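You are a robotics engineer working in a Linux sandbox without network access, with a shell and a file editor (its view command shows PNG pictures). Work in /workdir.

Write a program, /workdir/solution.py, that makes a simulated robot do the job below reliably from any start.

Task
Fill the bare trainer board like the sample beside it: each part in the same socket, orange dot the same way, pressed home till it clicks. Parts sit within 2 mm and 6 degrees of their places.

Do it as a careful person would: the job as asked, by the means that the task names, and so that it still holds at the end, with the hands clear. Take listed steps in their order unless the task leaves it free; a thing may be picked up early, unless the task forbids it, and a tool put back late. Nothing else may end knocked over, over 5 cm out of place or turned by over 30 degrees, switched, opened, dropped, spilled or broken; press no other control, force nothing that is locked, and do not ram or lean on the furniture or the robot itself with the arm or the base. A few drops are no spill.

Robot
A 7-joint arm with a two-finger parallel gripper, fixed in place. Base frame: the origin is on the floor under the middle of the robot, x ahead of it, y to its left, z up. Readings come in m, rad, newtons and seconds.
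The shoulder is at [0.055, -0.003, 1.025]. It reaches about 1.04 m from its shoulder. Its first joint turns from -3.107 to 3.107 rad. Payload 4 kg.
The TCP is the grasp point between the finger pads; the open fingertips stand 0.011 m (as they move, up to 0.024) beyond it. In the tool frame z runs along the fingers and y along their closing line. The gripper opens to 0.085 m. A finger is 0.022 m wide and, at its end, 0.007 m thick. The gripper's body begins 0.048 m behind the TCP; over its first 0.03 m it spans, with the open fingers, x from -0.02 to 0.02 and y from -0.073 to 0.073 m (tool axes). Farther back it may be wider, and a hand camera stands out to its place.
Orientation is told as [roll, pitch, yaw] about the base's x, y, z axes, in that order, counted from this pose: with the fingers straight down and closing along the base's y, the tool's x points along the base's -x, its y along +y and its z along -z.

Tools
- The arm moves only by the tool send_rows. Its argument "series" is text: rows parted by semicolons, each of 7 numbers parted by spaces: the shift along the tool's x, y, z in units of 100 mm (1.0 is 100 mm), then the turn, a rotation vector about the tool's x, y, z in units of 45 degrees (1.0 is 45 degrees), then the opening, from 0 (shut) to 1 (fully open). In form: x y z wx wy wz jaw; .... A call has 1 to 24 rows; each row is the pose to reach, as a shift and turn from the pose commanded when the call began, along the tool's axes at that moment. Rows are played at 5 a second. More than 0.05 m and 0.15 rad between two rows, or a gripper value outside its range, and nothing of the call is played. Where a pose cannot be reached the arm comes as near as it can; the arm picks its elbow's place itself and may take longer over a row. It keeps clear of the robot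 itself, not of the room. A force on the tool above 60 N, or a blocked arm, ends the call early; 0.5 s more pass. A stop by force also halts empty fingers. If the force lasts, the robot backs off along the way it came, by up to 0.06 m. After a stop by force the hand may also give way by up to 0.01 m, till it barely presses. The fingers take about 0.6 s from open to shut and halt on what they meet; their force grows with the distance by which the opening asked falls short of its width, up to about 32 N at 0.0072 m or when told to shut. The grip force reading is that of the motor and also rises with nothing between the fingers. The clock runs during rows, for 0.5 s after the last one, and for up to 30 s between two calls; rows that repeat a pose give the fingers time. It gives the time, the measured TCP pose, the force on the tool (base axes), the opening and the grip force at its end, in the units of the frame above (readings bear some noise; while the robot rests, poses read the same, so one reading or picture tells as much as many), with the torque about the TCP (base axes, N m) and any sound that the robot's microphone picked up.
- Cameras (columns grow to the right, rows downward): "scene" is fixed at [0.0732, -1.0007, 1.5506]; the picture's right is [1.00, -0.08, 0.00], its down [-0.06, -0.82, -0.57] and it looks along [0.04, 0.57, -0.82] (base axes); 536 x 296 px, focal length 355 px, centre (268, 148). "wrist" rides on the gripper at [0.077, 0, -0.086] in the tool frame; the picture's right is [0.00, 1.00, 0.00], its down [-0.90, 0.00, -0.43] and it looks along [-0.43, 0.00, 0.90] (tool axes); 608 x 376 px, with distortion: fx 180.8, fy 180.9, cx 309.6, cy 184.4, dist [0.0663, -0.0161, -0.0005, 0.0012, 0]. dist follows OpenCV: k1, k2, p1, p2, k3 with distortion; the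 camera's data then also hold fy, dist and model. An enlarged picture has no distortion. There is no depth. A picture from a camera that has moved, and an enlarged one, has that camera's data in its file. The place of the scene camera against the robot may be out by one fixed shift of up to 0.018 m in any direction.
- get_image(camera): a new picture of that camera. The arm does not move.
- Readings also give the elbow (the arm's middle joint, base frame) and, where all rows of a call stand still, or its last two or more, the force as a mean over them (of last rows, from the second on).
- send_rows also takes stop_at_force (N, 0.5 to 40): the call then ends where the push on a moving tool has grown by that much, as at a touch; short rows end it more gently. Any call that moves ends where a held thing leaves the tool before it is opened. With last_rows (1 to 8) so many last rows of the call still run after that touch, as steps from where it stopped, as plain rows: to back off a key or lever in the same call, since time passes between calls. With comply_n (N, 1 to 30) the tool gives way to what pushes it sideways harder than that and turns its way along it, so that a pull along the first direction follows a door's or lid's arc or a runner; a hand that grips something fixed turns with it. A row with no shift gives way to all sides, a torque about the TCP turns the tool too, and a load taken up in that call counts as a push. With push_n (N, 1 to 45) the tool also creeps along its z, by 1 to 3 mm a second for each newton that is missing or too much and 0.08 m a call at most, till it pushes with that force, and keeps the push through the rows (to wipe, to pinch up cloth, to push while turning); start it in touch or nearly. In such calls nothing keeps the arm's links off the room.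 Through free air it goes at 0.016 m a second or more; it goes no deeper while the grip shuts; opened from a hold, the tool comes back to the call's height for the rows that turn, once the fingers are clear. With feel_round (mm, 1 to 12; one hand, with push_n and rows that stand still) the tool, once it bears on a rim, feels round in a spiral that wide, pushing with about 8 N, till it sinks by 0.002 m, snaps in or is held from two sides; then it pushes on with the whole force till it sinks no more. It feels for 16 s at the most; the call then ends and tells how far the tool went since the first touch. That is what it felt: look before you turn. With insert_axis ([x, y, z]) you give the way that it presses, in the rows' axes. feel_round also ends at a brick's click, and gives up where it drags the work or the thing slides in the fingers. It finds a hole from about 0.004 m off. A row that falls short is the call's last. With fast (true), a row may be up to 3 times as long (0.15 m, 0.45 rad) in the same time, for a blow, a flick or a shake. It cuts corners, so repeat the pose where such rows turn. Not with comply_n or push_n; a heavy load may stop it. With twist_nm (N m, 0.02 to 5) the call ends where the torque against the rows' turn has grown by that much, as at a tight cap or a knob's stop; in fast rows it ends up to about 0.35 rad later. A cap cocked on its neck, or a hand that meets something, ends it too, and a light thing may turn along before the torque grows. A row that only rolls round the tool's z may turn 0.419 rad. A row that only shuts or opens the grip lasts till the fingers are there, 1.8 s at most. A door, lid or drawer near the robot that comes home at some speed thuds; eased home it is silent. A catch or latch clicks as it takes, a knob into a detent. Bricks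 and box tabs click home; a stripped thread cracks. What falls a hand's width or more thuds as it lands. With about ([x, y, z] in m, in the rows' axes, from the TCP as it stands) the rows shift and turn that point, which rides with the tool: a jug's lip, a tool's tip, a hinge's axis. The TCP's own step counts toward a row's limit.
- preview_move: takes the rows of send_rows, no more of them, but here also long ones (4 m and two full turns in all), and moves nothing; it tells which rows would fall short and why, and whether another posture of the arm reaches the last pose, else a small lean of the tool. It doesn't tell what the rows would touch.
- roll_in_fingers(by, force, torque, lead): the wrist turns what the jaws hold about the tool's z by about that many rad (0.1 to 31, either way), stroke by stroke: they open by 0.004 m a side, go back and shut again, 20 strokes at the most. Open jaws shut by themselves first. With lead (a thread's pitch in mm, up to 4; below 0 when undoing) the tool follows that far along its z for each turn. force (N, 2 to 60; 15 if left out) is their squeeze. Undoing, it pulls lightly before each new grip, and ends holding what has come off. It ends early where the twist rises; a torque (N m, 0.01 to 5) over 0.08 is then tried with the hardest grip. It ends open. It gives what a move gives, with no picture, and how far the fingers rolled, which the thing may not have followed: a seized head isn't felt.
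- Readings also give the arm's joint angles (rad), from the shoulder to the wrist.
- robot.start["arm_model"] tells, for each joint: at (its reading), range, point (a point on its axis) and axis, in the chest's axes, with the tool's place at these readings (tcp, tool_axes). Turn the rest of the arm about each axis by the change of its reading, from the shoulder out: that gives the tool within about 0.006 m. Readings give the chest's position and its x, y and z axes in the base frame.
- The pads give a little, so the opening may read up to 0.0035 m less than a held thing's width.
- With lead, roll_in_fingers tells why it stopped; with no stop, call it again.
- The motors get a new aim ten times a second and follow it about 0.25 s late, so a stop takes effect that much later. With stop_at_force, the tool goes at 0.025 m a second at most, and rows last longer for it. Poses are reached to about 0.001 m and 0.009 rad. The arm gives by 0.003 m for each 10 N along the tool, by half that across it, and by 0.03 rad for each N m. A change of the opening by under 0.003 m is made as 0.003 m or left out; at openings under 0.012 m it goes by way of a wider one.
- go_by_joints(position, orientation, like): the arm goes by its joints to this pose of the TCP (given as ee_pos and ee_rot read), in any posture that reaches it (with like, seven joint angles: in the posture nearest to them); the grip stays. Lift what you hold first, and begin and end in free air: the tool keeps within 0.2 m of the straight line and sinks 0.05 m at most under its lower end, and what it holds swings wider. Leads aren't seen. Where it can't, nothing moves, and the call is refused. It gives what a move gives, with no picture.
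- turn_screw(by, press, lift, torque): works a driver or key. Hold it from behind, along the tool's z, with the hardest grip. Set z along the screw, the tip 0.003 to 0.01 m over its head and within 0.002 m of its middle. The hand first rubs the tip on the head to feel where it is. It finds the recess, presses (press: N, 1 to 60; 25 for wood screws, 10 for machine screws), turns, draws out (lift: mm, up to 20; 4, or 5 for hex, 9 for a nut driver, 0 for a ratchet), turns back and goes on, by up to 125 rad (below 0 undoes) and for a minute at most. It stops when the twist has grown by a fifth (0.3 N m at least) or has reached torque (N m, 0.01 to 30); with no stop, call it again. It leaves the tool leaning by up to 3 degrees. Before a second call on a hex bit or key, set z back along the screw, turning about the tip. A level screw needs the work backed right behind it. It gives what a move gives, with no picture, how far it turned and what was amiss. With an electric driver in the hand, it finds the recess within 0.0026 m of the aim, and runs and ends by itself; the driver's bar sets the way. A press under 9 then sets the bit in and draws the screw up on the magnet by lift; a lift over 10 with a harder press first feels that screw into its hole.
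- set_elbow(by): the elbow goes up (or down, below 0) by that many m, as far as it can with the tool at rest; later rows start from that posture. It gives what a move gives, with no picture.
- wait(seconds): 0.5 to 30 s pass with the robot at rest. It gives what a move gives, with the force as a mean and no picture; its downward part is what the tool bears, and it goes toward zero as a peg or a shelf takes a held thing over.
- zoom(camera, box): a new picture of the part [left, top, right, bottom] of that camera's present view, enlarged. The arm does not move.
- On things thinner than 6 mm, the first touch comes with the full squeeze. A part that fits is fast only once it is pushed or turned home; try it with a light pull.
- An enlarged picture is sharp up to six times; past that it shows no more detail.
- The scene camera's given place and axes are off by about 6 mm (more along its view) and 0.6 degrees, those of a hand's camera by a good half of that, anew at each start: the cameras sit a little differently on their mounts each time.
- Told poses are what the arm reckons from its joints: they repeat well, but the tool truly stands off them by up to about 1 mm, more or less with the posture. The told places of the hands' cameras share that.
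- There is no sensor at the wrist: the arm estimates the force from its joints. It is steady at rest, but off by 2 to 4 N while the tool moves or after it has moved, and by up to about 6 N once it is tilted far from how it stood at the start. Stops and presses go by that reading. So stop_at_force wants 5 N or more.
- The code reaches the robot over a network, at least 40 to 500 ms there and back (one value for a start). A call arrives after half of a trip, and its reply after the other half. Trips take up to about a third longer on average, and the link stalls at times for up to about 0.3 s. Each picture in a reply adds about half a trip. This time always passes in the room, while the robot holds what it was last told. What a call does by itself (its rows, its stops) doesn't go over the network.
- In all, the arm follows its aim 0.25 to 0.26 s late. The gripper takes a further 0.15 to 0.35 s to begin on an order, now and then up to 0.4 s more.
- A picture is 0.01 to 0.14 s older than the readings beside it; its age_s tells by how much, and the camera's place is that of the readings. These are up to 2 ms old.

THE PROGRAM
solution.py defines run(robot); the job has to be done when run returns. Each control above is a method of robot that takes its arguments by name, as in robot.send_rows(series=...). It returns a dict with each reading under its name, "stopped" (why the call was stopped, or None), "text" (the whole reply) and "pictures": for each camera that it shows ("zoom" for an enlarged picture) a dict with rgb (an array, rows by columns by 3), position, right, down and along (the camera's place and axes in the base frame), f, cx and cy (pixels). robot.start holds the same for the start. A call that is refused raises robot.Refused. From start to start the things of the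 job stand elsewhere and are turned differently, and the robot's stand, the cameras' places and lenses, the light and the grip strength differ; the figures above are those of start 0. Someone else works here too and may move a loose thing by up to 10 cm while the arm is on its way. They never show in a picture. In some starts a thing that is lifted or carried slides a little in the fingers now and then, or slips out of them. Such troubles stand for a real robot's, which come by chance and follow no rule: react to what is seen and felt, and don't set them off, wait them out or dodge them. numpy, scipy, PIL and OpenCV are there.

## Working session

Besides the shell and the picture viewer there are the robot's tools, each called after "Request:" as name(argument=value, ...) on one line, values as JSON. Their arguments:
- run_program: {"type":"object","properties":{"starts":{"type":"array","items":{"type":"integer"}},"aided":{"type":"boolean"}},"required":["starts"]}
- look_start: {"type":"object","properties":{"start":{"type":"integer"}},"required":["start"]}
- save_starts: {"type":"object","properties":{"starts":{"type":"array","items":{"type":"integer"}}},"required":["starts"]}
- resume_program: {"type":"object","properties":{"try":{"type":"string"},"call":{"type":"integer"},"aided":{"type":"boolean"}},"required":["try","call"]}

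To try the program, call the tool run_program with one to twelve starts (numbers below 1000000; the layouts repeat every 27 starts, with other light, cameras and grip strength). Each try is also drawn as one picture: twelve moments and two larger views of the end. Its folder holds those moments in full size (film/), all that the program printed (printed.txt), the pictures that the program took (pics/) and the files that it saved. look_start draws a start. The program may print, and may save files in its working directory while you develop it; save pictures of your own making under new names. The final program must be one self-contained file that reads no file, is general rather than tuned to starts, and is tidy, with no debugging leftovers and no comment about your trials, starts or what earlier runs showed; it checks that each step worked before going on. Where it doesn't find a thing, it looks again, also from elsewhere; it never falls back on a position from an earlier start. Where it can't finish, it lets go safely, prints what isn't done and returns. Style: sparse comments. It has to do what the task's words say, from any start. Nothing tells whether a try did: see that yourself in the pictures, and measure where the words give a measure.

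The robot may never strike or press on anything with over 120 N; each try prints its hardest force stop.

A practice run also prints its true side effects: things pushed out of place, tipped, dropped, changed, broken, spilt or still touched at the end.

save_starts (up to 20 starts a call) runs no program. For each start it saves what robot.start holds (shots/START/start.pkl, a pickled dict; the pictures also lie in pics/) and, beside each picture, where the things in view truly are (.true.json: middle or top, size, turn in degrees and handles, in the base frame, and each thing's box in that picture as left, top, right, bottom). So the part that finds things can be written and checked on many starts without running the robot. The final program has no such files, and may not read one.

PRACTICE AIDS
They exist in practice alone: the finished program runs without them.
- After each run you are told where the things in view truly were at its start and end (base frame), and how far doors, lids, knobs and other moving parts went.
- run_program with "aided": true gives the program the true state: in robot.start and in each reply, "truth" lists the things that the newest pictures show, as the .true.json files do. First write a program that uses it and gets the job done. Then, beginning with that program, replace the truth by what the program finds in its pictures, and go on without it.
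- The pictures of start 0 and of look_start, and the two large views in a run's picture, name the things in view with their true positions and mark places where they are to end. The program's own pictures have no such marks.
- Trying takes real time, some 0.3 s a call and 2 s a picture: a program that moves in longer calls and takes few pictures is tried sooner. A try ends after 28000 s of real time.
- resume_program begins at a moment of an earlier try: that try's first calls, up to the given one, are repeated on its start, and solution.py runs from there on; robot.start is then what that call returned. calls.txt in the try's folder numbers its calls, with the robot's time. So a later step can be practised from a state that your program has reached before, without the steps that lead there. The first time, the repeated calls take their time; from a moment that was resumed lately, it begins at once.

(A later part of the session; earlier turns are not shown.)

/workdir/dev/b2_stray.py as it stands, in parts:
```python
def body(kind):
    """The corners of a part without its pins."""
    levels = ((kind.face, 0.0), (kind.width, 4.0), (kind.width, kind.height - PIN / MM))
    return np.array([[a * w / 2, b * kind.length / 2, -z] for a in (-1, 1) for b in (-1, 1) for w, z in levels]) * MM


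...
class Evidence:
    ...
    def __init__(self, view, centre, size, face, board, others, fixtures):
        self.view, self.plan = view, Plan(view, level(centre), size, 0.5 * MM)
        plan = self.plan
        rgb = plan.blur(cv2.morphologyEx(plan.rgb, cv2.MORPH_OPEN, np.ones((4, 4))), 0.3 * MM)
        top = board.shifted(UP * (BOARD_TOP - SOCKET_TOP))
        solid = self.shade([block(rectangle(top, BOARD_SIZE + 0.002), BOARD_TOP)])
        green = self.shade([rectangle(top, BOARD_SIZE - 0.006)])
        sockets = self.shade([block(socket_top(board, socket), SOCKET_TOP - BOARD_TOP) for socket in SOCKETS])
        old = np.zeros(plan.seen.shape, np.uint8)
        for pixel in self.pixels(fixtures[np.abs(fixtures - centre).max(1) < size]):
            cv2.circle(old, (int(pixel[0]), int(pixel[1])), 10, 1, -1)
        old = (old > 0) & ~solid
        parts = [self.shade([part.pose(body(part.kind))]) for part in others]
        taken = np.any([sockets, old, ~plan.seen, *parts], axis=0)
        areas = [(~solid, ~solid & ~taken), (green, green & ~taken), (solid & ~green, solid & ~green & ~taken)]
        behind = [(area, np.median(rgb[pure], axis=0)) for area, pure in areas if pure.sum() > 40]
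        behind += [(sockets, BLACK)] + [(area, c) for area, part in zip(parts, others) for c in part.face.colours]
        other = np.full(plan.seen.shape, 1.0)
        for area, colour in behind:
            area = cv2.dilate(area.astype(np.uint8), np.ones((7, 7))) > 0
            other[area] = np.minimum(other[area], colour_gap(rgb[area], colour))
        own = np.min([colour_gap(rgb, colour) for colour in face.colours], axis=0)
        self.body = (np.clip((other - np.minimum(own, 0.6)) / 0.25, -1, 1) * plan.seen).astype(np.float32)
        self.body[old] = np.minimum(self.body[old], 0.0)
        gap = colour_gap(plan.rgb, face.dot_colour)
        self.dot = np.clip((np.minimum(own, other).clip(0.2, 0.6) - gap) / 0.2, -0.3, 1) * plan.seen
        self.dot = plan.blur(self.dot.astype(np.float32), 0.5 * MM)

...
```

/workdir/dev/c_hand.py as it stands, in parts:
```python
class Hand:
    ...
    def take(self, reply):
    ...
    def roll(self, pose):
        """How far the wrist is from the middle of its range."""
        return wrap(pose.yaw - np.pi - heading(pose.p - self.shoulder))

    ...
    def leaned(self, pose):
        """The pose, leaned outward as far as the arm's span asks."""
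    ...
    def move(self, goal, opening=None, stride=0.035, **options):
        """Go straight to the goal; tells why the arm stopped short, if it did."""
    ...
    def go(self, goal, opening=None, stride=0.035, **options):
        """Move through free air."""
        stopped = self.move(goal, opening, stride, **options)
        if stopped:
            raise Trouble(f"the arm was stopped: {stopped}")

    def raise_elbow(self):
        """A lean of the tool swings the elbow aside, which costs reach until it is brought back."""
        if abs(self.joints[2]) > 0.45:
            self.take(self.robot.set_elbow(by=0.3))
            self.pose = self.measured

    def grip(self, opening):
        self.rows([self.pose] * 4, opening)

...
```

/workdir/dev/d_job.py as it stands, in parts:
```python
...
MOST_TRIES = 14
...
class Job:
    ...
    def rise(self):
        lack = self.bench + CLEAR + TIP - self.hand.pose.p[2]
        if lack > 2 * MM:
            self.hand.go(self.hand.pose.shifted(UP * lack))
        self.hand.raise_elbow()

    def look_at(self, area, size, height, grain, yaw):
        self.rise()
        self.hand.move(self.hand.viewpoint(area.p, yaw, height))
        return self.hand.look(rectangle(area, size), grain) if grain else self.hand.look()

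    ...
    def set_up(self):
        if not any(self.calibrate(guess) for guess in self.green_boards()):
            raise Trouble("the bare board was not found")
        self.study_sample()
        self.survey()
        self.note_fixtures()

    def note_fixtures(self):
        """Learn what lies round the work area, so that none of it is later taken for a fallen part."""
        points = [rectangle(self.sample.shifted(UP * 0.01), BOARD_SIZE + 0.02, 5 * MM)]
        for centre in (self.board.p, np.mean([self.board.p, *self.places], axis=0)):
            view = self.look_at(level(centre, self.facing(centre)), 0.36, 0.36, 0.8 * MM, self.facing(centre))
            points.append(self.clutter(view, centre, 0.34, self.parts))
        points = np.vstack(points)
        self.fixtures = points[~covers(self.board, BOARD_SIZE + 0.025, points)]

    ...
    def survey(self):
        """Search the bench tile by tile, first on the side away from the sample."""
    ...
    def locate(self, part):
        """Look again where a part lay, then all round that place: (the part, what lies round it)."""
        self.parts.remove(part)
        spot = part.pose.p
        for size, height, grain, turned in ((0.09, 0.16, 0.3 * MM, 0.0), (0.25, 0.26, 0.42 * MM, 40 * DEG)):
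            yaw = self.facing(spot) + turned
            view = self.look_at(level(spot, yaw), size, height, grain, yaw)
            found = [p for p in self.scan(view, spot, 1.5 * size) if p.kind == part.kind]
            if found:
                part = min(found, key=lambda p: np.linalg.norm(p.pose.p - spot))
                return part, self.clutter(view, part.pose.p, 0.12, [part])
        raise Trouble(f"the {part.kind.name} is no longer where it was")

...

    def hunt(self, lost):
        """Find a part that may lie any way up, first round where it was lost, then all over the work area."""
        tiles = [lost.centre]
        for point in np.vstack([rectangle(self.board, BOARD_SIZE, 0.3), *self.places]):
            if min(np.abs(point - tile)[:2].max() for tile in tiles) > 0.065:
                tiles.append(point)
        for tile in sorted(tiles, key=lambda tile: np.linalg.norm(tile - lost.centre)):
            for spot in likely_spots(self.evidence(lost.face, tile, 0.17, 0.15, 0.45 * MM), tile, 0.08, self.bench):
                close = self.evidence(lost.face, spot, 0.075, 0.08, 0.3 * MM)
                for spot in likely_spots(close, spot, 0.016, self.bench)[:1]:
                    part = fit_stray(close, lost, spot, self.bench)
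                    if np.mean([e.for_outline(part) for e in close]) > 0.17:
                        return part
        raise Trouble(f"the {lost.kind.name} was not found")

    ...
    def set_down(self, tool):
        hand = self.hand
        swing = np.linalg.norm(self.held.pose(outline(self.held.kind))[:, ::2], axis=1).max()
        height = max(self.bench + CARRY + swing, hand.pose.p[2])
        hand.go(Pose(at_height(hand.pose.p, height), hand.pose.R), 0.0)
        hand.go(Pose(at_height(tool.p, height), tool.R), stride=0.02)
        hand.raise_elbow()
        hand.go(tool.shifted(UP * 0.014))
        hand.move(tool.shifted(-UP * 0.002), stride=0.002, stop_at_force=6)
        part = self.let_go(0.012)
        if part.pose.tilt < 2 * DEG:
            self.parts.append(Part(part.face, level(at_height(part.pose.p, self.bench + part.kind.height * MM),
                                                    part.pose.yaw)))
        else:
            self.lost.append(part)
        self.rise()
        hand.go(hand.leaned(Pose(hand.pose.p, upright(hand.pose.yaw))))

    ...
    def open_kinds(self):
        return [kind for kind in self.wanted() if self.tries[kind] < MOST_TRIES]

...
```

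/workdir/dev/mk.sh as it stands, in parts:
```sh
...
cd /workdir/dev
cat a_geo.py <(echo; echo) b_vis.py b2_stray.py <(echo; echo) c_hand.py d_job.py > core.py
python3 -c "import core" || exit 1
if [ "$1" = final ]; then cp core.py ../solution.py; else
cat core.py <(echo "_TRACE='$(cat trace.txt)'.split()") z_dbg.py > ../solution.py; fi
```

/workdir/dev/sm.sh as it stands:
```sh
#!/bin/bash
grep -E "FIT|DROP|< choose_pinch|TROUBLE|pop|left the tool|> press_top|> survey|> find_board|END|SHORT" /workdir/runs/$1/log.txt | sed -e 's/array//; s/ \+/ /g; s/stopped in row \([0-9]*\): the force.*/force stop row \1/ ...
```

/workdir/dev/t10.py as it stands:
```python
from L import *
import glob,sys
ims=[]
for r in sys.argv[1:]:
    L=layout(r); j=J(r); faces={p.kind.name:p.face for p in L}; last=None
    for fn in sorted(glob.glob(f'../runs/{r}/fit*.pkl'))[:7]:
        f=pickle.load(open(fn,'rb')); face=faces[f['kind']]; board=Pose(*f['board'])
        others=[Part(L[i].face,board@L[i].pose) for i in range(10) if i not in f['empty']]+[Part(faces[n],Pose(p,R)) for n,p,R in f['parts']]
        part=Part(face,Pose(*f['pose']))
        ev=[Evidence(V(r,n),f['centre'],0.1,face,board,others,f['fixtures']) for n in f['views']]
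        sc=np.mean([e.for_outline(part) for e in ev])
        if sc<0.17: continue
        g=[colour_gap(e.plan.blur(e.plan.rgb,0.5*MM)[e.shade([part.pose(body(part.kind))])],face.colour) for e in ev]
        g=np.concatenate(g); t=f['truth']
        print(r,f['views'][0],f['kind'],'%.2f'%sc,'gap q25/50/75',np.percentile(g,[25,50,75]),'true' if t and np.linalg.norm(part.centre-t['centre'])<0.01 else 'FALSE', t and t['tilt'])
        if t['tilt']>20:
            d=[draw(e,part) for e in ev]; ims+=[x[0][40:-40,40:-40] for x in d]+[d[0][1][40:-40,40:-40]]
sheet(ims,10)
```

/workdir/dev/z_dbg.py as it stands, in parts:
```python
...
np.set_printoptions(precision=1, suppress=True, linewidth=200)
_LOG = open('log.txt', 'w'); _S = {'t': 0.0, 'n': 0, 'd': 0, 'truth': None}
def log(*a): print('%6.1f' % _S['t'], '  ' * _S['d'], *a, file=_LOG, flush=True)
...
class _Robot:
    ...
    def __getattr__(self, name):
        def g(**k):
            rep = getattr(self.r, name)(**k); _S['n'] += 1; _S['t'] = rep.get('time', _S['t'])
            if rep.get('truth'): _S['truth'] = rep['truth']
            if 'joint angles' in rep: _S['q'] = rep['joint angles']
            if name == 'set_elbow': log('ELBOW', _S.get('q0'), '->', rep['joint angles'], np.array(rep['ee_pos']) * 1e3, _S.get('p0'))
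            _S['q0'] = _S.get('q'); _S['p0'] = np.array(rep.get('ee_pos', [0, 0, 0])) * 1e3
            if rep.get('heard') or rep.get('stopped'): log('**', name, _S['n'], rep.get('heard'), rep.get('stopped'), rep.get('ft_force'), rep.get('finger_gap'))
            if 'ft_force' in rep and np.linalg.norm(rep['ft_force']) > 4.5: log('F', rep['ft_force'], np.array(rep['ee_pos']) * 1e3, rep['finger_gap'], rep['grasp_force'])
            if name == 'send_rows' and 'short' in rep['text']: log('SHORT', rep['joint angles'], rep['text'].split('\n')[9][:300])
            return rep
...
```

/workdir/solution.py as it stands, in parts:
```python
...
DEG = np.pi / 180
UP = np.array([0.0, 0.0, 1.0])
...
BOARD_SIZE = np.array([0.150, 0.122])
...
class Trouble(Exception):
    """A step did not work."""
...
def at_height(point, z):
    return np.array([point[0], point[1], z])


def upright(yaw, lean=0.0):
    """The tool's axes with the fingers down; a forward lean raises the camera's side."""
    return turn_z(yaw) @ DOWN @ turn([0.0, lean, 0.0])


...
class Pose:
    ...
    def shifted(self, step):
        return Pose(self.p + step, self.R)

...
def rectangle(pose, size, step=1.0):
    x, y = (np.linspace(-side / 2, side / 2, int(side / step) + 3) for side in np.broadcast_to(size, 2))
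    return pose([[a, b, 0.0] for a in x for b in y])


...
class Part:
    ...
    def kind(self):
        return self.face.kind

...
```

View /tmp/m.png

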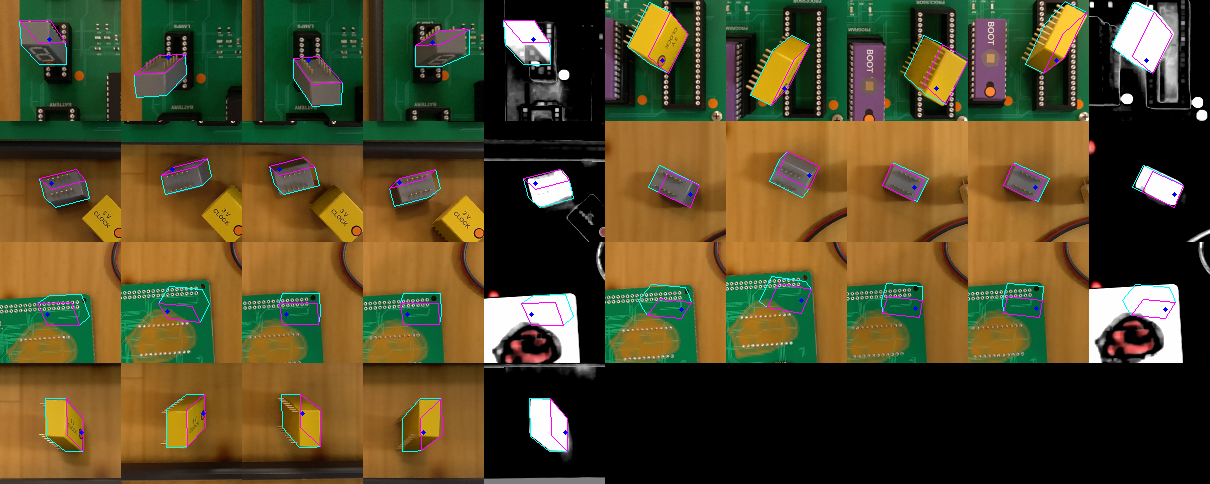

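```bash
cd /workdir/dev
python3 - <<'EOF'
c=open('c_hand.py').read()
old=c[c.index('    def raise_elbow'):c.index('    def grip(')]
c=c.replace(old,'''    def straighten(self):
        """Undo a strong lean and what it does to the arm's posture, which would cost reach and roll."""
        upright_pose = self.leaned(Pose(self.pose.p, upright(self.pose.yaw)))
        if upright_pose.tilt - self.pose.tilt > 15 * DEG:
            self.move(upright_pose)
        if max(abs(self.joints[2]), abs(self.joints[4])) > 1.3 or self.joints[5] < 0:
            start = self.robot.start
            self.move(self.leaned(Pose(at_height(self.pose.p, start["ee_pos"][2]), upright(self.pose.yaw))))
            self.take(self.robot.go_by_joints(position=start["ee_pos"], orientation=start["ee_rot"],
                                              like=start["joint angles"]))
            self.pose = self.measured
        elif abs(self.joints[2]) > 0.6:
            self.take(self.robot.set_elbow(by=0.3))
            self.pose = self.measured

''')
open('c_hand.py','w').write(c)

s=open('b2_stray.py').read()
s=s.replace('''        self.body = (np.clip((other - np.minimum(own, 0.6)) / 0.25, -1, 1) * plan.seen).astype(np.float32)
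        self.body[old] = np.minimum(self.body[old], 0.0)
''','''        most = np.clip((1.15 - own) / 0.3, 0, 1) * ~old
        self.body = (np.clip((other - np.minimum(own, 0.6)) / 0.25, -1, most) * plan.seen).astype(np.float32)
''')
open('b2_stray.py','w').write(s)

d=open('d_job.py').read()
d=d.replace('''            self.hand.go(self.hand.pose.shifted(UP * lack))
        self.hand.raise_elbow()
''','''            self.hand.go(self.hand.pose.shifted(UP * lack))
        self.hand.straighten()
''')
d=d.replace("        self.hand.raise_elbow()\n","").replace("        hand.raise_elbow()\n","")
d=d.replace('''        self.rise()
        hand.go(hand.leaned(Pose(hand.pose.p, upright(hand.pose.yaw))))
''','')
d=d.replace('''        for centre in (self.board.p, np.mean([self.board.p, *self.places], axis=0)):
''','''        for centre in self.cover(self.board.p, 0.11):
''')
d=d.replace('''    def hunt(self, lost):
        """Find a part that may lie any way up, first round where it was lost, then all over the work area."""
        tiles = [lost.centre]
        for point in np.vstack([rectangle(self.board, BOARD_SIZE, 0.3), *self.places]):
            if min(np.abs(point - tile)[:2].max() for tile in tiles) > 0.065:
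                tiles.append(point)
        for tile in sorted(tiles, key=lambda tile: np.linalg.norm(tile - lost.centre)):
''','''    def cover(self, first, spacing):
        """Places from which to see the board and everywhere that parts have lain, the nearest first."""
        tiles = [first]
        for point in np.vstack([rectangle(self.board, BOARD_SIZE), *self.places]):
            if min(np.linalg.norm((point - tile)[:2]) for tile in tiles) > spacing:
                tiles.append(point)
        return sorted(tiles, key=lambda tile: np.linalg.norm(tile - first))

    def hunt(self, lost):
        """Find a part that may lie any way up, first round where it was lost, then all over the work area."""
        for tile in self.cover(lost.centre, 0.08):
''')
d=d.replace('''        raise Trouble(f"the {lost.kind.name} was not found")''','''        self.tries[lost.kind] += MOST_TRIES // 2
        raise Trouble(f"the {lost.kind.name} was not found")''')
d=d.replace('''        raise Trouble(f"the {part.kind.name} is no longer where it was")''','''        self.lost.append(part)
        raise Trouble(f"the {part.kind.name} is no longer where it was")''')
d=d.replace('''            self.survey()
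            if not any(part.kind in self.open_kinds() for part in self.parts):
                self.tries.update(self.open_kinds() * 5)
                self.lost''','''            self.survey()
            if not any(part.kind in self.open_kinds() for part in self.parts):
                self.tries.update(self.open_kinds() * 3)
                self.lost''')
open('d_job.py','w').write(d)

z=open('z_dbg.py').read()
z=z.replace("if name == 'set_elbow':","if _S['n'] > _CAP: raise KeyError('cap')\n            if name in ('set_elbow', 'go_by_joints'):").replace("log('ELBOW',","log('ELBOW' if name == 'set_elbow' else 'JOINTS',")
z=z.replace("_LOG = open","_CAP = 1000\n_LOG = open")
open('z_dbg.py','w').write(z)
EOF
sed -i 's/|END|SHORT/|END|JOINTS|SHORT/' sm.sh
./mk.sh; (echo "_SEED=1; _PDROP=0.5"; cat x5.py) >> ../solution.py; python3 t10.py 015_start0 015_start1 015_start3 015_start6 | cut -c1-50
```

```text
015_start0 33 purple chip 0.72 gap q25/50/75 [0.08
015_start0 46 digit display 0.67 gap q25/50/75 [0.
015_start0 181 oscillator 0.37 gap q25/50/75 [0.25
015_start1 22 digit display 0.65 gap q25/50/75 [0.
015_start1 53 battery module 0.95 gap q25/50/75 [0
015_start1 62 battery module 0.58 gap q25/50/75 [0
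015_start3 20 battery module 0.80 gap q25/50/75 [0
015_start3 31 digit display 0.63 gap q25/50/75 [0.
015_start3 44 digit display 0.82 gap q25/50/75 [0.
015_start6 29 white chip 0.44 gap q25/50/75 [0.06 
015_start6 65 switch block 0.79 gap q25/50/75 [0.2
015_start6 76 purple chip 0.72 gap q25/50/75 [0.12
015_start6 88 battery module 0.74 gap q25/50/75 [0
015_start6 97 battery module 0.88 gap q25/50/75 [0
```

Request:
run_program(starts=[0,3,5,7], aided=true)

```text
start 0: the program ran to its end; ended at 864 s after 615 calls; force stops 0; side effects: none; picture: runs/016_start0/film.png
truly, at the start (base frame, m): white ceramic chip middle [0.313, -0.502, 0.766], turned 159.0 degrees; purple boot chip middle [0.198, -0.569, 0.766], turned -69.0 degrees; black carrier chip middle [0.335, -0.651, 0.766], turned 54.0 degrees; battery module middle [0.259, -0.514, 0.767], turned 153.0 degrees; lamp bar middle [0.083, -0.764, 0.767], turned 175.0 degrees; clock oscillator middle [0.236, -0.697, 0.767], turned 64.0 degrees; switch block middle [0.31, -0.562, 0.767], turned 84.0 degrees; tape relay middle [0.245, -0.613, 0.767], turned -79.0 degrees; digit display middle [0.286, -0.644, 0.767], turned -7.0 degrees; digit display middle [0.214, -0.747, 0.767], turned 47.0 degrees; bare trainer board middle [0.04, -0.585, 0.771], turned 180.0 degrees; debug probe middle [0.346, -0.728, 0.764], turned 180.0 degrees
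truly, at the end (base frame, m): white ceramic chip middle [0.092, -0.609, 0.784], turned -180.0 degrees; purple boot chip middle [0.057, -0.615, 0.784], turned -180.0 degrees; black carrier chip middle [0.022, -0.617, 0.784], turned 180.0 degrees; battery module middle [-0.012, -0.625, 0.785], turned -180.0 degrees; lamp bar middle [-0.012, -0.587, 0.785], turned -180.0 degrees; clock oscillator middle [0.096, -0.549, 0.785], turned -179.0 degrees; switch block middle [0.069, -0.549, 0.785], turned -180.0 degrees; tape relay middle [0.042, -0.549, 0.785], turned -180.0 degrees; digit display middle [0.014, -0.549, 0.785], turned 180.0 degrees; digit display middle [-0.014, -0.549, 0.785], turned -179.0 degrees; bare trainer board middle [0.04, -0.585, 0.771], turned 180.0 degrees; flux brush middle [0.04, -0.719, 0.766], turned 180.0 degrees; finished sample board middle [-0.153, -0.566, 0.776], turned 175.0 degrees; dead logic chip middle [-0.07, -0.745, 0.768], turned 175.0 degrees; dead logic chip middle [-0.09, -0.747, 0.768], turned -179.0 degrees; scrap tray middle [-0.09, -0.745, 0.77], turned 180.0 degrees
Done: all parts are in place and have clicked home.

start 3: the program ran to its end; ended at 1901 s after 1001 calls; force stops 0; side effects: none; picture: runs/016_start3/film.png
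truly, at the start (base frame, m): white ceramic chip middle [0.219, -0.47, 0.766], turned -81.0 degrees; purple boot chip middle [0.211, -0.397, 0.766], turned 91.0 degrees; black carrier chip middle [0.153, -0.431, 0.766], turned 54.0 degrees; battery module middle [0.059, -0.579, 0.767], turned -113.0 degrees; lamp bar middle [0.111, -0.577, 0.767], turned -120.0 degrees; clock oscillator middle [0.163, -0.694, 0.767], turned 104.0 degrees; switch block middle [0.16, -0.385, 0.767], turned -43.0 degrees; tape relay middle [0.169, -0.566, 0.767], turned -24.0 degrees; digit display middle [0.179, -0.649, 0.767], turned -140.0 degrees; digit display middle [0.15, -0.475, 0.767], turned -61.0 degrees; finished sample board middle [-0.137, -0.499, 0.776], turned 177.0 degrees; bare trainer board middle [0.04, -0.485, 0.771], turned 180.0 degrees; dead logic chip middle [-0.11, -0.649, 0.768], turned -173.0 degrees; dead logic chip middle [-0.09, -0.647, 0.768], turned -179.0 degrees; scrap tray middle [-0.09, -0.645, 0.77], turned 180.0 degrees; dead logic chip middle [-0.07, -0.645, 0.768], turned 175.0 degrees
truly, at the end (base frame, m): white ceramic chip middle [0.147, -0.52, 0.766], turned 25.0 degrees; purple boot chip middle [0.155, -0.481, 0.766], turned -78.0 degrees; black carrier chip middle [0.022, -0.517, 0.784], turned 180.0 degrees; lamp bar middle [-0.012, -0.487, 0.785], turned -180.0 degrees; clock oscillator middle [0.128, -0.483, 0.767], turned 4.0 degrees; switch block middle [0.069, -0.449, 0.785], turned 180.0 degrees; tape relay middle [0.17, -0.531, 0.767], turned -154.0 degrees; digit display middle [-0.014, -0.449, 0.785], turned 180.0 degrees; digit display middle [0.014, -0.449, 0.785], turned -180.0 degrees; red power plug middle [0.255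, -0.73, 0.764], turned -180.0 degrees; bare trainer board middle [0.04, -0.485, 0.771], turned -180.0 degrees; debug probe middle [0.346, -0.628, 0.764], turned 180.0 degrees; two-core power lead middle [0.206, -0.792, 0.763]; serial board middle [0.08, -0.81, 0.764], turned -176.0 degrees; scrap tray middle [-0.09, -0.645, 0.77], turned 180.0 degrees; soldering iron middle [-0.05, -0.85, 0.803], turned -180.0 degrees
Traceback (most recent call last):
  File "solution.py", line 755, in move
    stopped = self.rows(poses[first:first + 24], opening, **options)
  File "solution.py", line 708, in rows
    self.take(self.robot.send_rows(series="; ".join(lines), **options))
              ~~~~~~~~~~~~~~~~~~~~^^^^^^^^^^^^^^^^^^^^^^^^^^^^^^^^^^^^
  File "solution.py", line 1509, in g
    if _S['n'] > _CAP: raise KeyError('cap')
                       ^^^^^^^^^^^^^^^^^^^^^
KeyError: 'cap'

start 5: the program ran to its end; ended at 1655 s after 932 calls; force stops 0; side effects: none; picture: runs/016_start5/film.png
truly, at the start (base frame, m): white ceramic chip middle [0.309, -0.671, 0.766], turned 4.0 degrees; purple boot chip middle [0.146, -0.491, 0.766], turned -99.0 degrees; black carrier chip middle [0.296, -0.573, 0.766], turned 84.0 degrees; battery module middle [0.268, -0.527, 0.767], turned -106.0 degrees; lamp bar middle [0.35, -0.626, 0.767], turned 123.0 degrees; clock oscillator middle [0.394, -0.481, 0.767], turned 119.0 degrees; switch block middle [0.48, -0.562, 0.767], turned -122.0 degrees; tape relay middle [0.289, -0.776, 0.767], turned 3.0 degrees; digit display middle [0.412, -0.527, 0.767], turned 77.0 degrees; digit display middle [0.456, -0.511, 0.767], turned 117.0 degrees; finished sample board middle [-0.051, -0.6, 0.776], turned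 175.0 degrees; bare trainer board middle [0.14, -0.585, 0.771], turned 180.0 degrees; dead logic chip middle [-0.01, -0.749, 0.768], turned -173.0 degrees; dead logic chip middle [0.01, -0.747, 0.768], turned -179.0 degrees; scrap tray middle [0.01, -0.745, 0.77], turned 180.0 degrees; dead logic chip middle [0.03, -0.745, 0.768], turned 175.0 degrees
truly, at the end (base frame, m): white ceramic chip middle [0.228, -0.631, 0.769], turned 172.0 degrees; purple boot chip middle [0.157, -0.615, 0.784], turned -180.0 degrees; black carrier chip middle [0.122, -0.617, 0.784], turned -180.0 degrees; battery module middle [0.088, -0.625, 0.785], turned 180.0 degrees; lamp bar middle [0.088, -0.587, 0.785], turned -180.0 degrees; clock oscillator middle [0.196, -0.549, 0.785], turned -180.0 degrees; switch block middle [0.169, -0.549, 0.785], turned -180.0 degrees; tape relay middle [0.142, -0.549, 0.785], turned -180.0 degrees; digit display middle [0.086, -0.549, 0.785], turned 180.0 degrees; digit display middle [0.114, -0.549, 0.785], turned 180.0 degrees; bare trainer board middle [0.14, -0.585, 0.771], turned -180.0 degrees; flux brush middle [0.14, -0.719, 0.766], turned 180.0 degrees; finished sample board middle [-0.051, -0.6, 0.776], turned 175.0 degrees; scrap tray middle [0.01, -0.745, 0.77], turned 180.0 degrees; glass dish middle [-0.09, -0.76, 0.772], turned 180.0 degrees; adapter board middle [-0.03, -0.83, 0.765], turned -172.0 degrees
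Not done: not in place: white chip

start 7: the program ran to its end; ended at 1834 s after 1001 calls; force stops 0; side effects: none; picture: runs/016_start7/film.png
truly, at the start (base frame, m): white ceramic chip middle [0.272, -0.679, 0.766], turned -48.0 degrees; purple boot chip middle [0.184, -0.621, 0.766], turned 10.0 degrees; black carrier chip middle [0.345, -0.601, 0.766], turned -49.0 degrees; battery module middle [0.242, -0.564, 0.767], turned -150.0 degrees; lamp bar middle [0.157, -0.685, 0.767], turned -145.0 degrees; clock oscillator middle [0.269, -0.612, 0.767], turned 55.0 degrees; switch block middle [0.208, -0.518, 0.767], turned -66.0 degrees; tape relay middle [0.386, -0.532, 0.767], turned 47.0 degrees; digit display middle [0.203, -0.713, 0.767], turned -96.0 degrees; digit display middle [0.283, -0.556, 0.767], turned -70.0 degrees
truly, at the end (base frame, m): white ceramic chip middle [0.092, -0.609, 0.784], turned 180.0 degrees; purple boot chip middle [0.057, -0.615, 0.784], turned 179.0 degrees; black carrier chip middle [0.022, -0.617, 0.784], turned 180.0 degrees; battery module middle [-0.013, -0.625, 0.785], turned 180.0 degrees; lamp bar middle [0.165, -0.553, 0.766], turned 47.0 degrees; clock oscillator middle [0.096, -0.549, 0.785], turned 180.0 degrees; switch block middle [0.069, -0.549, 0.785], turned 180.0 degrees; tape relay middle [0.178, -0.58, 0.767], turned 5.0 degrees; digit display middle [0.014, -0.549, 0.785], turned 180.0 degrees; digit display middle [-0.014, -0.549, 0.785], turned 180.0 degrees; bare trainer board middle [0.04, -0.585, 0.771], turned 180.0 degrees; flux brush middle [0.04, -0.719, 0.766], turned 180.0 degrees; finished sample board middle [-0.137, -0.59, 0.776], turned -171.0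 degrees; dead logic chip middle [-0.09, -0.747, 0.768], turned -179.0 degrees; scrap tray middle [-0.09, -0.745, 0.77], turned 180.0 degrees; debug probe middle [0.346, -0.728, 0.764], turned 180.0 degrees
Traceback (most recent call last):
  File "solution.py", line 1520, in _look2
    v = _look(self, *a, **k); _views[0] += 1; v.n = _views[0]
  File "solution.py", line 789, in look
    pictures = [self.listen(self.robot.zoom(camera="wrist", box=box))["pictures"]["zoom"]
                            ~~~~~~~~~~~~~~~^^^^^^^^^^^^^^^^^^^^^^^^^
  File "solution.py", line 1509, in g
    if _S['n'] > _CAP: raise KeyError('cap')
                       ^^^^^^^^^^^^^^^^^^^^^
KeyError: 'cap'
```

```bash
cd /workdir/dev; ls; wc -l a_geo.py b_vis.py b2_stray.py c_hand.py d_job.py; cat mk.sh sm.sh; ls /workdir /workdir/tries 2>/dev/null | head -80
```

```text
L.py
a_geo.py
b2_stray.py
b_vis.py
base.py
c_hand.py
cal0.pkl
cal12.pkl
cal13.pkl
cal3.pkl
cal5.pkl
cal7.pkl
core.py
d_job.py
fix0.npy
mk.sh
mont.py
old1
sm.sh
t1.py
t10.py
t2.py
t3.py
t4.py
t5.py
t6.py
t7.py
t8.py
t9.py
tops.npy
trace.txt
v.py
x1.py
x2.py
x3.py
x4.py
x5.py
z_dbg.py
  237 a_geo.py
  291 b_vis.py
  136 b2_stray.py
  143 c_hand.py
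  660 d_job.py
 1467 total
#!/bin/bash
cd /workdir/dev
cat a_geo.py <(echo; echo) b_vis.py b2_stray.py <(echo; echo) c_hand.py d_job.py > core.py
python3 -c "import core" || exit 1
if [ "$1" = final ]; then cp core.py ../solution.py; else
cat core.py <(echo "_TRACE='$(cat trace.txt)'.split()") z_dbg.py > ../solution.py; fi
#!/bin/bash
grep -E "FIT|DROP|< choose_pinch|TROUBLE|pop|left the tool|> press_top|> survey|> find_board|END|JOINTS|SHORT" /workdir/runs/$1/log.txt | sed -e 's/array//; s/ \+/ /g; s/stopped in row \([0-9]*\): the force.*/force stop row \1/; s/sNone //' | cut -c1-${2:-165}
/workdir:
dev
pics
runs
shots
solution.py
start0
```

```bash
cd /workdir/dev; cat a_geo.py c_hand.py
```

```text
"""Fill the bare trainer board like the sample that lies beside it."""
from collections import Counter, namedtuple
from dataclasses import dataclass
from itertools import product

import cv2
import numpy as np
from scipy.optimize import least_squares
from scipy.spatial import Delaunay, cKDTree
from scipy.spatial.transform import Rotation

MM = 0.001
DEG = np.pi / 180
UP = np.array([0.0, 0.0, 1.0])
DOWN = np.diag([-1.0, 1.0, -1.0])

# The kit, in mm. A part's y runs from its dot end to its other end, and its origin is mid-top.
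Kind = namedtuple("Kind", "name width length height face dot rows pins colour")
KINDS = [
    Kind("digit display", 12.7, 19.0, 13.0, 12.7, 6.7, 3, 5, (120, 95, 80)),
    Kind("relay", 12.0, 20.8, 13.0, 12.0, 7.6, 3, 8, (45, 75, 160)),
    Kind("switch block", 12.0, 21.8, 13.0, 12.0, 8.1, 3, 8, (180, 30, 22)),
    Kind("oscillator", 13.0, 20.6, 13.0, 11.0, 7.3, 3, 7, (165, 135, 105)),
    Kind("lamp bar", 12.0, 25.4, 13.0, 12.0, 9.9, 3, 10, (70, 140, 50)),
    Kind("battery module", 18.0, 21.2, 13.0, 18.0, 7.8, 6, 8, (205, 155, 10)),
    Kind("black chip", 18.0, 30.8, 11.5, 13.6, 12.6, 6, 12, (42, 30, 25)),
    Kind("purple chip", 18.0, 35.8, 11.5, 13.6, 15.1, 6, 14, (100, 48, 85)),
    Kind("white chip", 18.0, 50.8, 11.5, 13.6, 22.6, 6, 20, (190, 160, 135)),
]
BLACK = (20, 15, 13)
Socket = namedtuple("Socket", "x y rows pins")
SOCKETS = [
    Socket(-56, 36, 3, 5), Socket(-28, 36, 3, 5), Socket(0, 36, 3, 8), Socket(27, 36, 3, 8),
    Socket(54, 36, 3, 7), Socket(-54, -2, 3, 10), Socket(-54, -40, 6, 8), Socket(-20, -32, 6, 12),
    Socket(15, -30, 6, 14), Socket(50, -24, 6, 20),
]
PITCH = 2.54 * MM
PIN = 3.0 * MM
DOT_RADIUS = 2.2 * MM
BOARD_SIZE = np.array([0.150, 0.122])
SOCKET_TOP = 0.0217
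BOARD_TOP = 0.017
USUAL_BENCH = 0.76

# The hand, in m.
WRIST_TO_TCP = 0.3095
ARM_SPAN = 0.724
ROLL_LIMIT = 3.04
TIP = 0.024
FULL_OPENING = 0.085
FINGER_WIDTH = 0.022
FINGER_THICKNESS = 0.0075
EMPTY_GAP = 0.006
LEAN_BACK, LEAN_FORWARD = -25 * DEG, 60 * DEG


class Trouble(Exception):
    """A step did not work."""


def wrap(angle):
    return (angle + np.pi) % (2 * np.pi) - np.pi


def turn(vector):
    return Rotation.from_rotvec(vector).as_matrix()


def turn_z(angle):
    return turn([0.0, 0.0, angle])


def heading(vector):
    return np.arctan2(vector[1], vector[0])


def at_height(point, z):
    return np.array([point[0], point[1], z])


def upright(yaw, lean=0.0):
    """The tool's axes with the fingers down; a forward lean raises the camera's side."""
    return turn_z(yaw) @ DOWN @ turn([0.0, lean, 0.0])


@dataclass
class Pose:
    p: np.ndarray
    R: np.ndarray

    def __matmul__(self, other):
        return Pose(self.p + self.R @ other.p, self.R @ other.R)

    def __call__(self, points):
        return np.asarray(points, float) @ self.R.T + self.p

    def inverse(self):
        return Pose(-self.R.T @ self.p, self.R.T)

    def nudged(self, step):
        return self @ Pose(np.asarray(step[:3], float), turn(step[3:6]))

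    def shifted(self, step):
        return Pose(self.p + step, self.R)

    @property
    def yaw(self):
        return heading(self.R[:, 1]) - np.pi / 2

    @property
    def tilt(self):
        return np.arccos(np.clip(self.R[2, 2], -1, 1))


CAMERA_MOUNT = Pose(np.array([0.0767, 0.0, -0.0861]), turn([0.0, -25.5 * DEG, 0.0]) @ turn_z(np.pi / 2))


def socket_centre(socket):
    return np.array([socket.x, socket.y, 0.0]) * MM


def socket_holes(sockets):
    return np.array([socket_centre(s) + np.array([side * s.rows, 2 * i + 1 - s.pins, 0]) * PITCH / 2
                     for s in sockets for side in (-1, 1) for i in range(s.pins)])


def dot_of(kind):
    return np.array([0.0, -kind.dot * MM, 0.0])


def outline(kind, margin=0.0):
    x, y = kind.width * MM / 2 + margin, kind.length * MM / 2 + margin
    return np.array([[a * x, b * y, z] for a in (-1, 1) for b in (-1, 1) for z in (0, -kind.height * MM)])


def camera_pose(picture):
    u, _, v = np.linalg.svd(np.array([picture[k] for k in ("right", "down", "along")], float).T)
    return Pose(np.array(picture["position"], float), u @ v)


def to_pixels(picture, local):
    xy = local[..., :2] / np.maximum(local[..., 2:], 1e-3)
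    if picture.get("dist") is not None:
        r2 = np.minimum((xy ** 2).sum(-1, keepdims=True), 4.0)
        xy = xy * (1 + picture["dist"][0] * r2 + picture["dist"][1] * r2 ** 2)
    return xy * picture["f"] + [picture["cx"], picture["cy"]]


class View:
    """Pictures taken from one place, with the correction of the camera's mount."""

    def __init__(self, pictures, fix=np.zeros(6)):
        self.pictures = pictures
        self.told = camera_pose(pictures[0])
        self.camera = self.told.nudged(fix)
        self.tool = self.told @ CAMERA_MOUNT.inverse()

    def colours(self, points):
        """RGB at a 2-D array of points; NaN where no picture shows them."""
        local = self.camera.inverse()(points)
        total = np.zeros(points.shape, np.float32)
        weight = np.zeros(points.shape[:2] + (1,), np.float32)
        for picture in self.pictures:
            uv = to_pixels(picture, local).astype(np.float32)
            h, w = picture["rgb"].shape[:2]
            inside = np.minimum(np.minimum(uv[..., 0], w - 1 - uv[..., 0]),
                                np.minimum(uv[..., 1], h - 1 - uv[..., 1]))
            share = np.clip(inside - 1, 0, 20)[..., None]
            if share.any():
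                total += share * cv2.remap(picture["rgb"].astype(np.float32), uv, None, cv2.INTER_LINEAR)
                weight += share
        return total / np.where(weight > 0, weight, np.nan)

    def onto(self, points, z):
        """Where the sight lines through the points meet the height z."""
        ray = np.asarray(points) - self.camera.p
        return self.camera.p + ray * (z - self.camera.p[2]) / ray[..., 2:]


class Plan:
    """A view redrawn to scale on the x-y plane of a pose."""

    def __init__(self, view, pose, size, step):
        self.pose, self.step = pose, step
        self.half = np.round(np.broadcast_to(size, 2) / step / 2).astype(int)
        x, y = np.meshgrid(np.arange(2 * self.half[0] + 1), np.arange(2 * self.half[1] + 1))
        rgb = view.colours(self.points(np.stack([x, y], -1)))
        self.seen = ~np.isnan(rgb[..., 0])
        self.rgb = np.nan_to_num(rgb)

    def points(self, pixels):
        xy = (np.asarray(pixels, float) - self.half) * self.step
        return xy @ self.pose.R[:, :2].T + self.pose.p

    def pixels(self, points):
        return self.pose.inverse()(points)[..., :2] / self.step + self.half

    def blur(self, image, sigma):
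        return cv2.GaussianBlur(image, (0, 0), sigma / self.step)

    def peaks(self, image, floor, apart):
        n = int(apart / self.step) * 2 + 1
        core = cv2.erode(self.seen.astype(np.uint8), np.ones((n, n)), borderValue=0) > 0
        y, x = np.nonzero((image >= cv2.dilate(image, np.ones((n, n)))) & (image > floor) & core)
        offsets = [(a - b) / np.minimum(2 * (a + b - 2 * image[y, x]), -1e-9)
                   for a, b in ((image[y, x - 1], image[y, x + 1]), (image[y - 1, x], image[y + 1, x]))]
        return np.stack([x + offsets[0], y + offsets[1]], -1)


def level(point, yaw=0.0):
    return Pose(np.asarray(point, float), turn_z(yaw))


def rectangle(pose, size, step=1.0):
    x, y = (np.linspace(-side / 2, side / 2, int(side / step) + 3) for side in np.broadcast_to(size, 2))
    return pose([[a, b, 0.0] for a in x for b in y])


def covers(pose, size, points):
    return (np.abs(pose.inverse()(points)[..., :2]) < np.asarray(size) / 2).all(-1)


def fingertip(opening):
    """How far the fingertips stand beyond the TCP; they swing on links 57 mm long."""
    return TIP - 0.057 + np.sqrt(0.057 ** 2 - (opening / 2 - 0.0046) ** 2)


def hand_clearance(tool, width, opening, points):
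    """How far the points stay outside the hand while its fingers move between a width and an opening."""
    boxes = [((-FINGER_WIDTH / 2, width / 2 - 0.002, -0.02),
              (FINGER_WIDTH / 2, opening / 2 + FINGER_THICKNESS, fingertip(width))),
             ((-0.02, -1.0, -0.08), (0.02, 0.045 + opening / 3, -0.016)),
             ((-0.046, -1.0, -0.4), (0.046, 0.046, -0.078)),
             ((0.0, -1.0, -0.12), (0.1, 0.03, -0.07))]
    local = tool.inverse()(points)
    local[:, 1] = np.abs(local[:, 1])
    return min(np.maximum(low - local, local - high).max(1).min() for low, high in boxes)
class Hand:
    """The arm, the gripper and the wrist camera."""

    def __init__(self, robot):
        self.robot = robot
        self.latched = 0
        self.loaded = False
        self.slipped_at = None
        self.take(robot.start)
        self.pose = self.measured
        self.jaw = min(1.0, self.gap / FULL_OPENING)
        self.lens = robot.start["pictures"]["wrist"]
        self.shoulder = np.array(robot.start["chest position"]) + [*robot.start["arm_model"]["point"][0][:2], 0.0]
        self.fix = np.zeros(6)

    def take(self, reply):
        self.measured = Pose(np.array(reply["ee_pos"]),
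                             Rotation.from_euler("xyz", reply["ee_rot"]).as_matrix() @ DOWN)
        self.gap = reply["finger_gap"]
        self.force = np.array(reply["ft_force"])
        self.joints = reply["joint angles"]
        self.stopped = reply.get("stopped")
        self.listen(reply)

    def listen(self, reply):
        """Keep count of the parts that have clicked home and not popped out again."""
        heard = str(reply.get("heard"))
        self.latched += heard.count("snap") + heard.count("click") - heard.count("pop")
        return reply

    def rows(self, poses, opening=None, pressing=False, **options):
        """Play rows through these poses; self.pose stays the origin of the next call."""
        if opening is not None:
            self.jaw = float(np.clip(opening / FULL_OPENING, 0, 1))
        lines = []
        for pose in poses:
            step = self.pose.inverse() @ pose
            numbers = [*step.p * 10, *Rotation.from_matrix(step.R).as_rotvec() / (45 * DEG), self.jaw]
            lines.append(" ".join("%.5f" % n for n in numbers))
        self.take(self.robot.send_rows(series="; ".join(lines), **options))
        if self.loaded and self.gap < EMPTY_GAP:
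            self.slipped_at = self.measured if self.stopped else self.pose
            self.loaded, self.stopped = False, "the part slipped out"
        miss = poses[-1].inverse() @ self.measured
        if not pressing and (np.linalg.norm(miss.p) > 0.012 or Rotation.from_matrix(miss.R).magnitude() > 0.05):
            self.stopped = self.stopped or "it fell short"
        self.pose = self.measured if self.stopped else poses[-1]
        return self.stopped

    def roll(self, pose):
        """How far the wrist is from the middle of its range."""
        return wrap(pose.yaw - np.pi - heading(pose.p - self.shoulder))

    def within_roll(self, pose):
        roll = self.roll(pose)
        return Pose(pose.p, turn_z(np.clip(roll, -ROLL_LIMIT, ROLL_LIMIT) - roll) @ pose.R)

    def reaches(self, pose):
        return np.linalg.norm(pose.p - WRIST_TO_TCP * pose.R[:, 2] - self.shoulder) <= ARM_SPAN

    def can(self, pose):
        return self.reaches(pose) and abs(self.roll(pose)) <= ROLL_LIMIT

    def leaned(self, pose):
        """The pose, leaned outward as far as the arm's span asks."""
        out = at_height(pose.p - self.shoulder, 0.0)
        across = np.cross(out, UP) / np.linalg.norm(out)
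        for _ in range(120):
            if self.reaches(pose):
                break
            pose = Pose(pose.p, turn(across * 0.5 * DEG) @ pose.R)
        return pose

    def path(self, goal, stride):
        start = self.pose
        swing = wrap(heading(goal.p - self.shoulder) - heading(start.p - self.shoulder))
        spin = self.roll(goal) - self.roll(start) + swing
        lean = Rotation.from_matrix(goal.R @ (turn_z(spin) @ start.R).T).as_rotvec()
        n = int(max(np.linalg.norm(goal.p - start.p) / stride, (abs(spin) + np.linalg.norm(lean)) / 0.12)) + 1
        return [Pose(start.p + (goal.p - start.p) * t, turn(lean * t) @ turn_z(spin * t) @ start.R)
                for t in np.arange(1, n + 1) / n]

    def move(self, goal, opening=None, stride=0.035, **options):
        """Go straight to the goal; tells why the arm stopped short, if it did."""
        poses = self.path(goal, stride) + [goal]
        for first in range(0, len(poses), 24):
            stopped = self.rows(poses[first:first + 24], opening, **options)
            if stopped:
                return stopped
        return None

    def go(self, goal, opening=None, stride=0.035, **options):
        """Move through free air."""
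        stopped = self.move(goal, opening, stride, **options)
        if stopped:
            raise Trouble(f"the arm was stopped: {stopped}")

    def straighten(self):
        """Undo a strong lean and what it does to the arm's posture, which would cost reach and roll."""
        upright_pose = self.leaned(Pose(self.pose.p, upright(self.pose.yaw)))
        if upright_pose.tilt - self.pose.tilt > 15 * DEG:
            self.move(upright_pose)
        if max(abs(self.joints[2]), abs(self.joints[4])) > 1.3 or self.joints[5] < 0:
            start = self.robot.start
            self.move(self.leaned(Pose(at_height(self.pose.p, start["ee_pos"][2]), upright(self.pose.yaw))))
            self.take(self.robot.go_by_joints(position=start["ee_pos"], orientation=start["ee_rot"],
                                              like=start["joint angles"]))
            self.pose = self.measured
        elif abs(self.joints[2]) > 0.6:
            self.take(self.robot.set_elbow(by=0.3))
            self.pose = self.measured

    def grip(self, opening):
        self.rows([self.pose] * 4, opening)

    def look(self, points=None, grain=0.0):
        """A view of the points, in as many enlarged pictures as a pixel of that size asks."""
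        if points is None:
            pictures = [self.listen(self.robot.get_image(camera="wrist"))["pictures"]["wrist"]]
        else:
            pictures = [self.listen(self.robot.zoom(camera="wrist", box=box))["pictures"]["zoom"]
                        for box in self.tiles(points, grain)]
        view = View(pictures, self.fix)
        self.pose = view.tool
        return view

    def tiles(self, points, grain):
        local = (self.pose @ CAMERA_MOUNT).nudged(self.fix).inverse()(points)
        full = np.array(self.lens["rgb"].shape[1::-1], float)
        uv = np.clip(to_pixels(self.lens, local), 0, full)
        low, span = uv.min(0), np.ptp(uv, axis=0) + 1
        zoom = np.clip(np.linalg.norm(local.mean(0)) / self.lens["f"] / grain, 1.2, 6.0)
        count = np.ceil(span / (0.88 * full / zoom) - 0.1).clip(1).astype(int)
        size = full * np.clip((span / count / (0.86 * full)).max(), 1 / 6, 0.85)
        for cell in np.ndindex(*count):
            middle = np.clip(low + (np.array(cell) + 0.5) * span / count, size / 2, full - size / 2)
            yield [int(round(v)) for v in (*(middle - size / 2), *(middle + size / 2))]

    def viewpoint(self, target, yaw, height):
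        """The tool's pose from which the camera, this high, sees all round the target."""
        R = upright(yaw)
        pose = Pose(target + (UP + 0.18 * R[:, 0]) * height - R @ CAMERA_MOUNT.p, R)
        return self.leaned(self.within_roll(pose))
```

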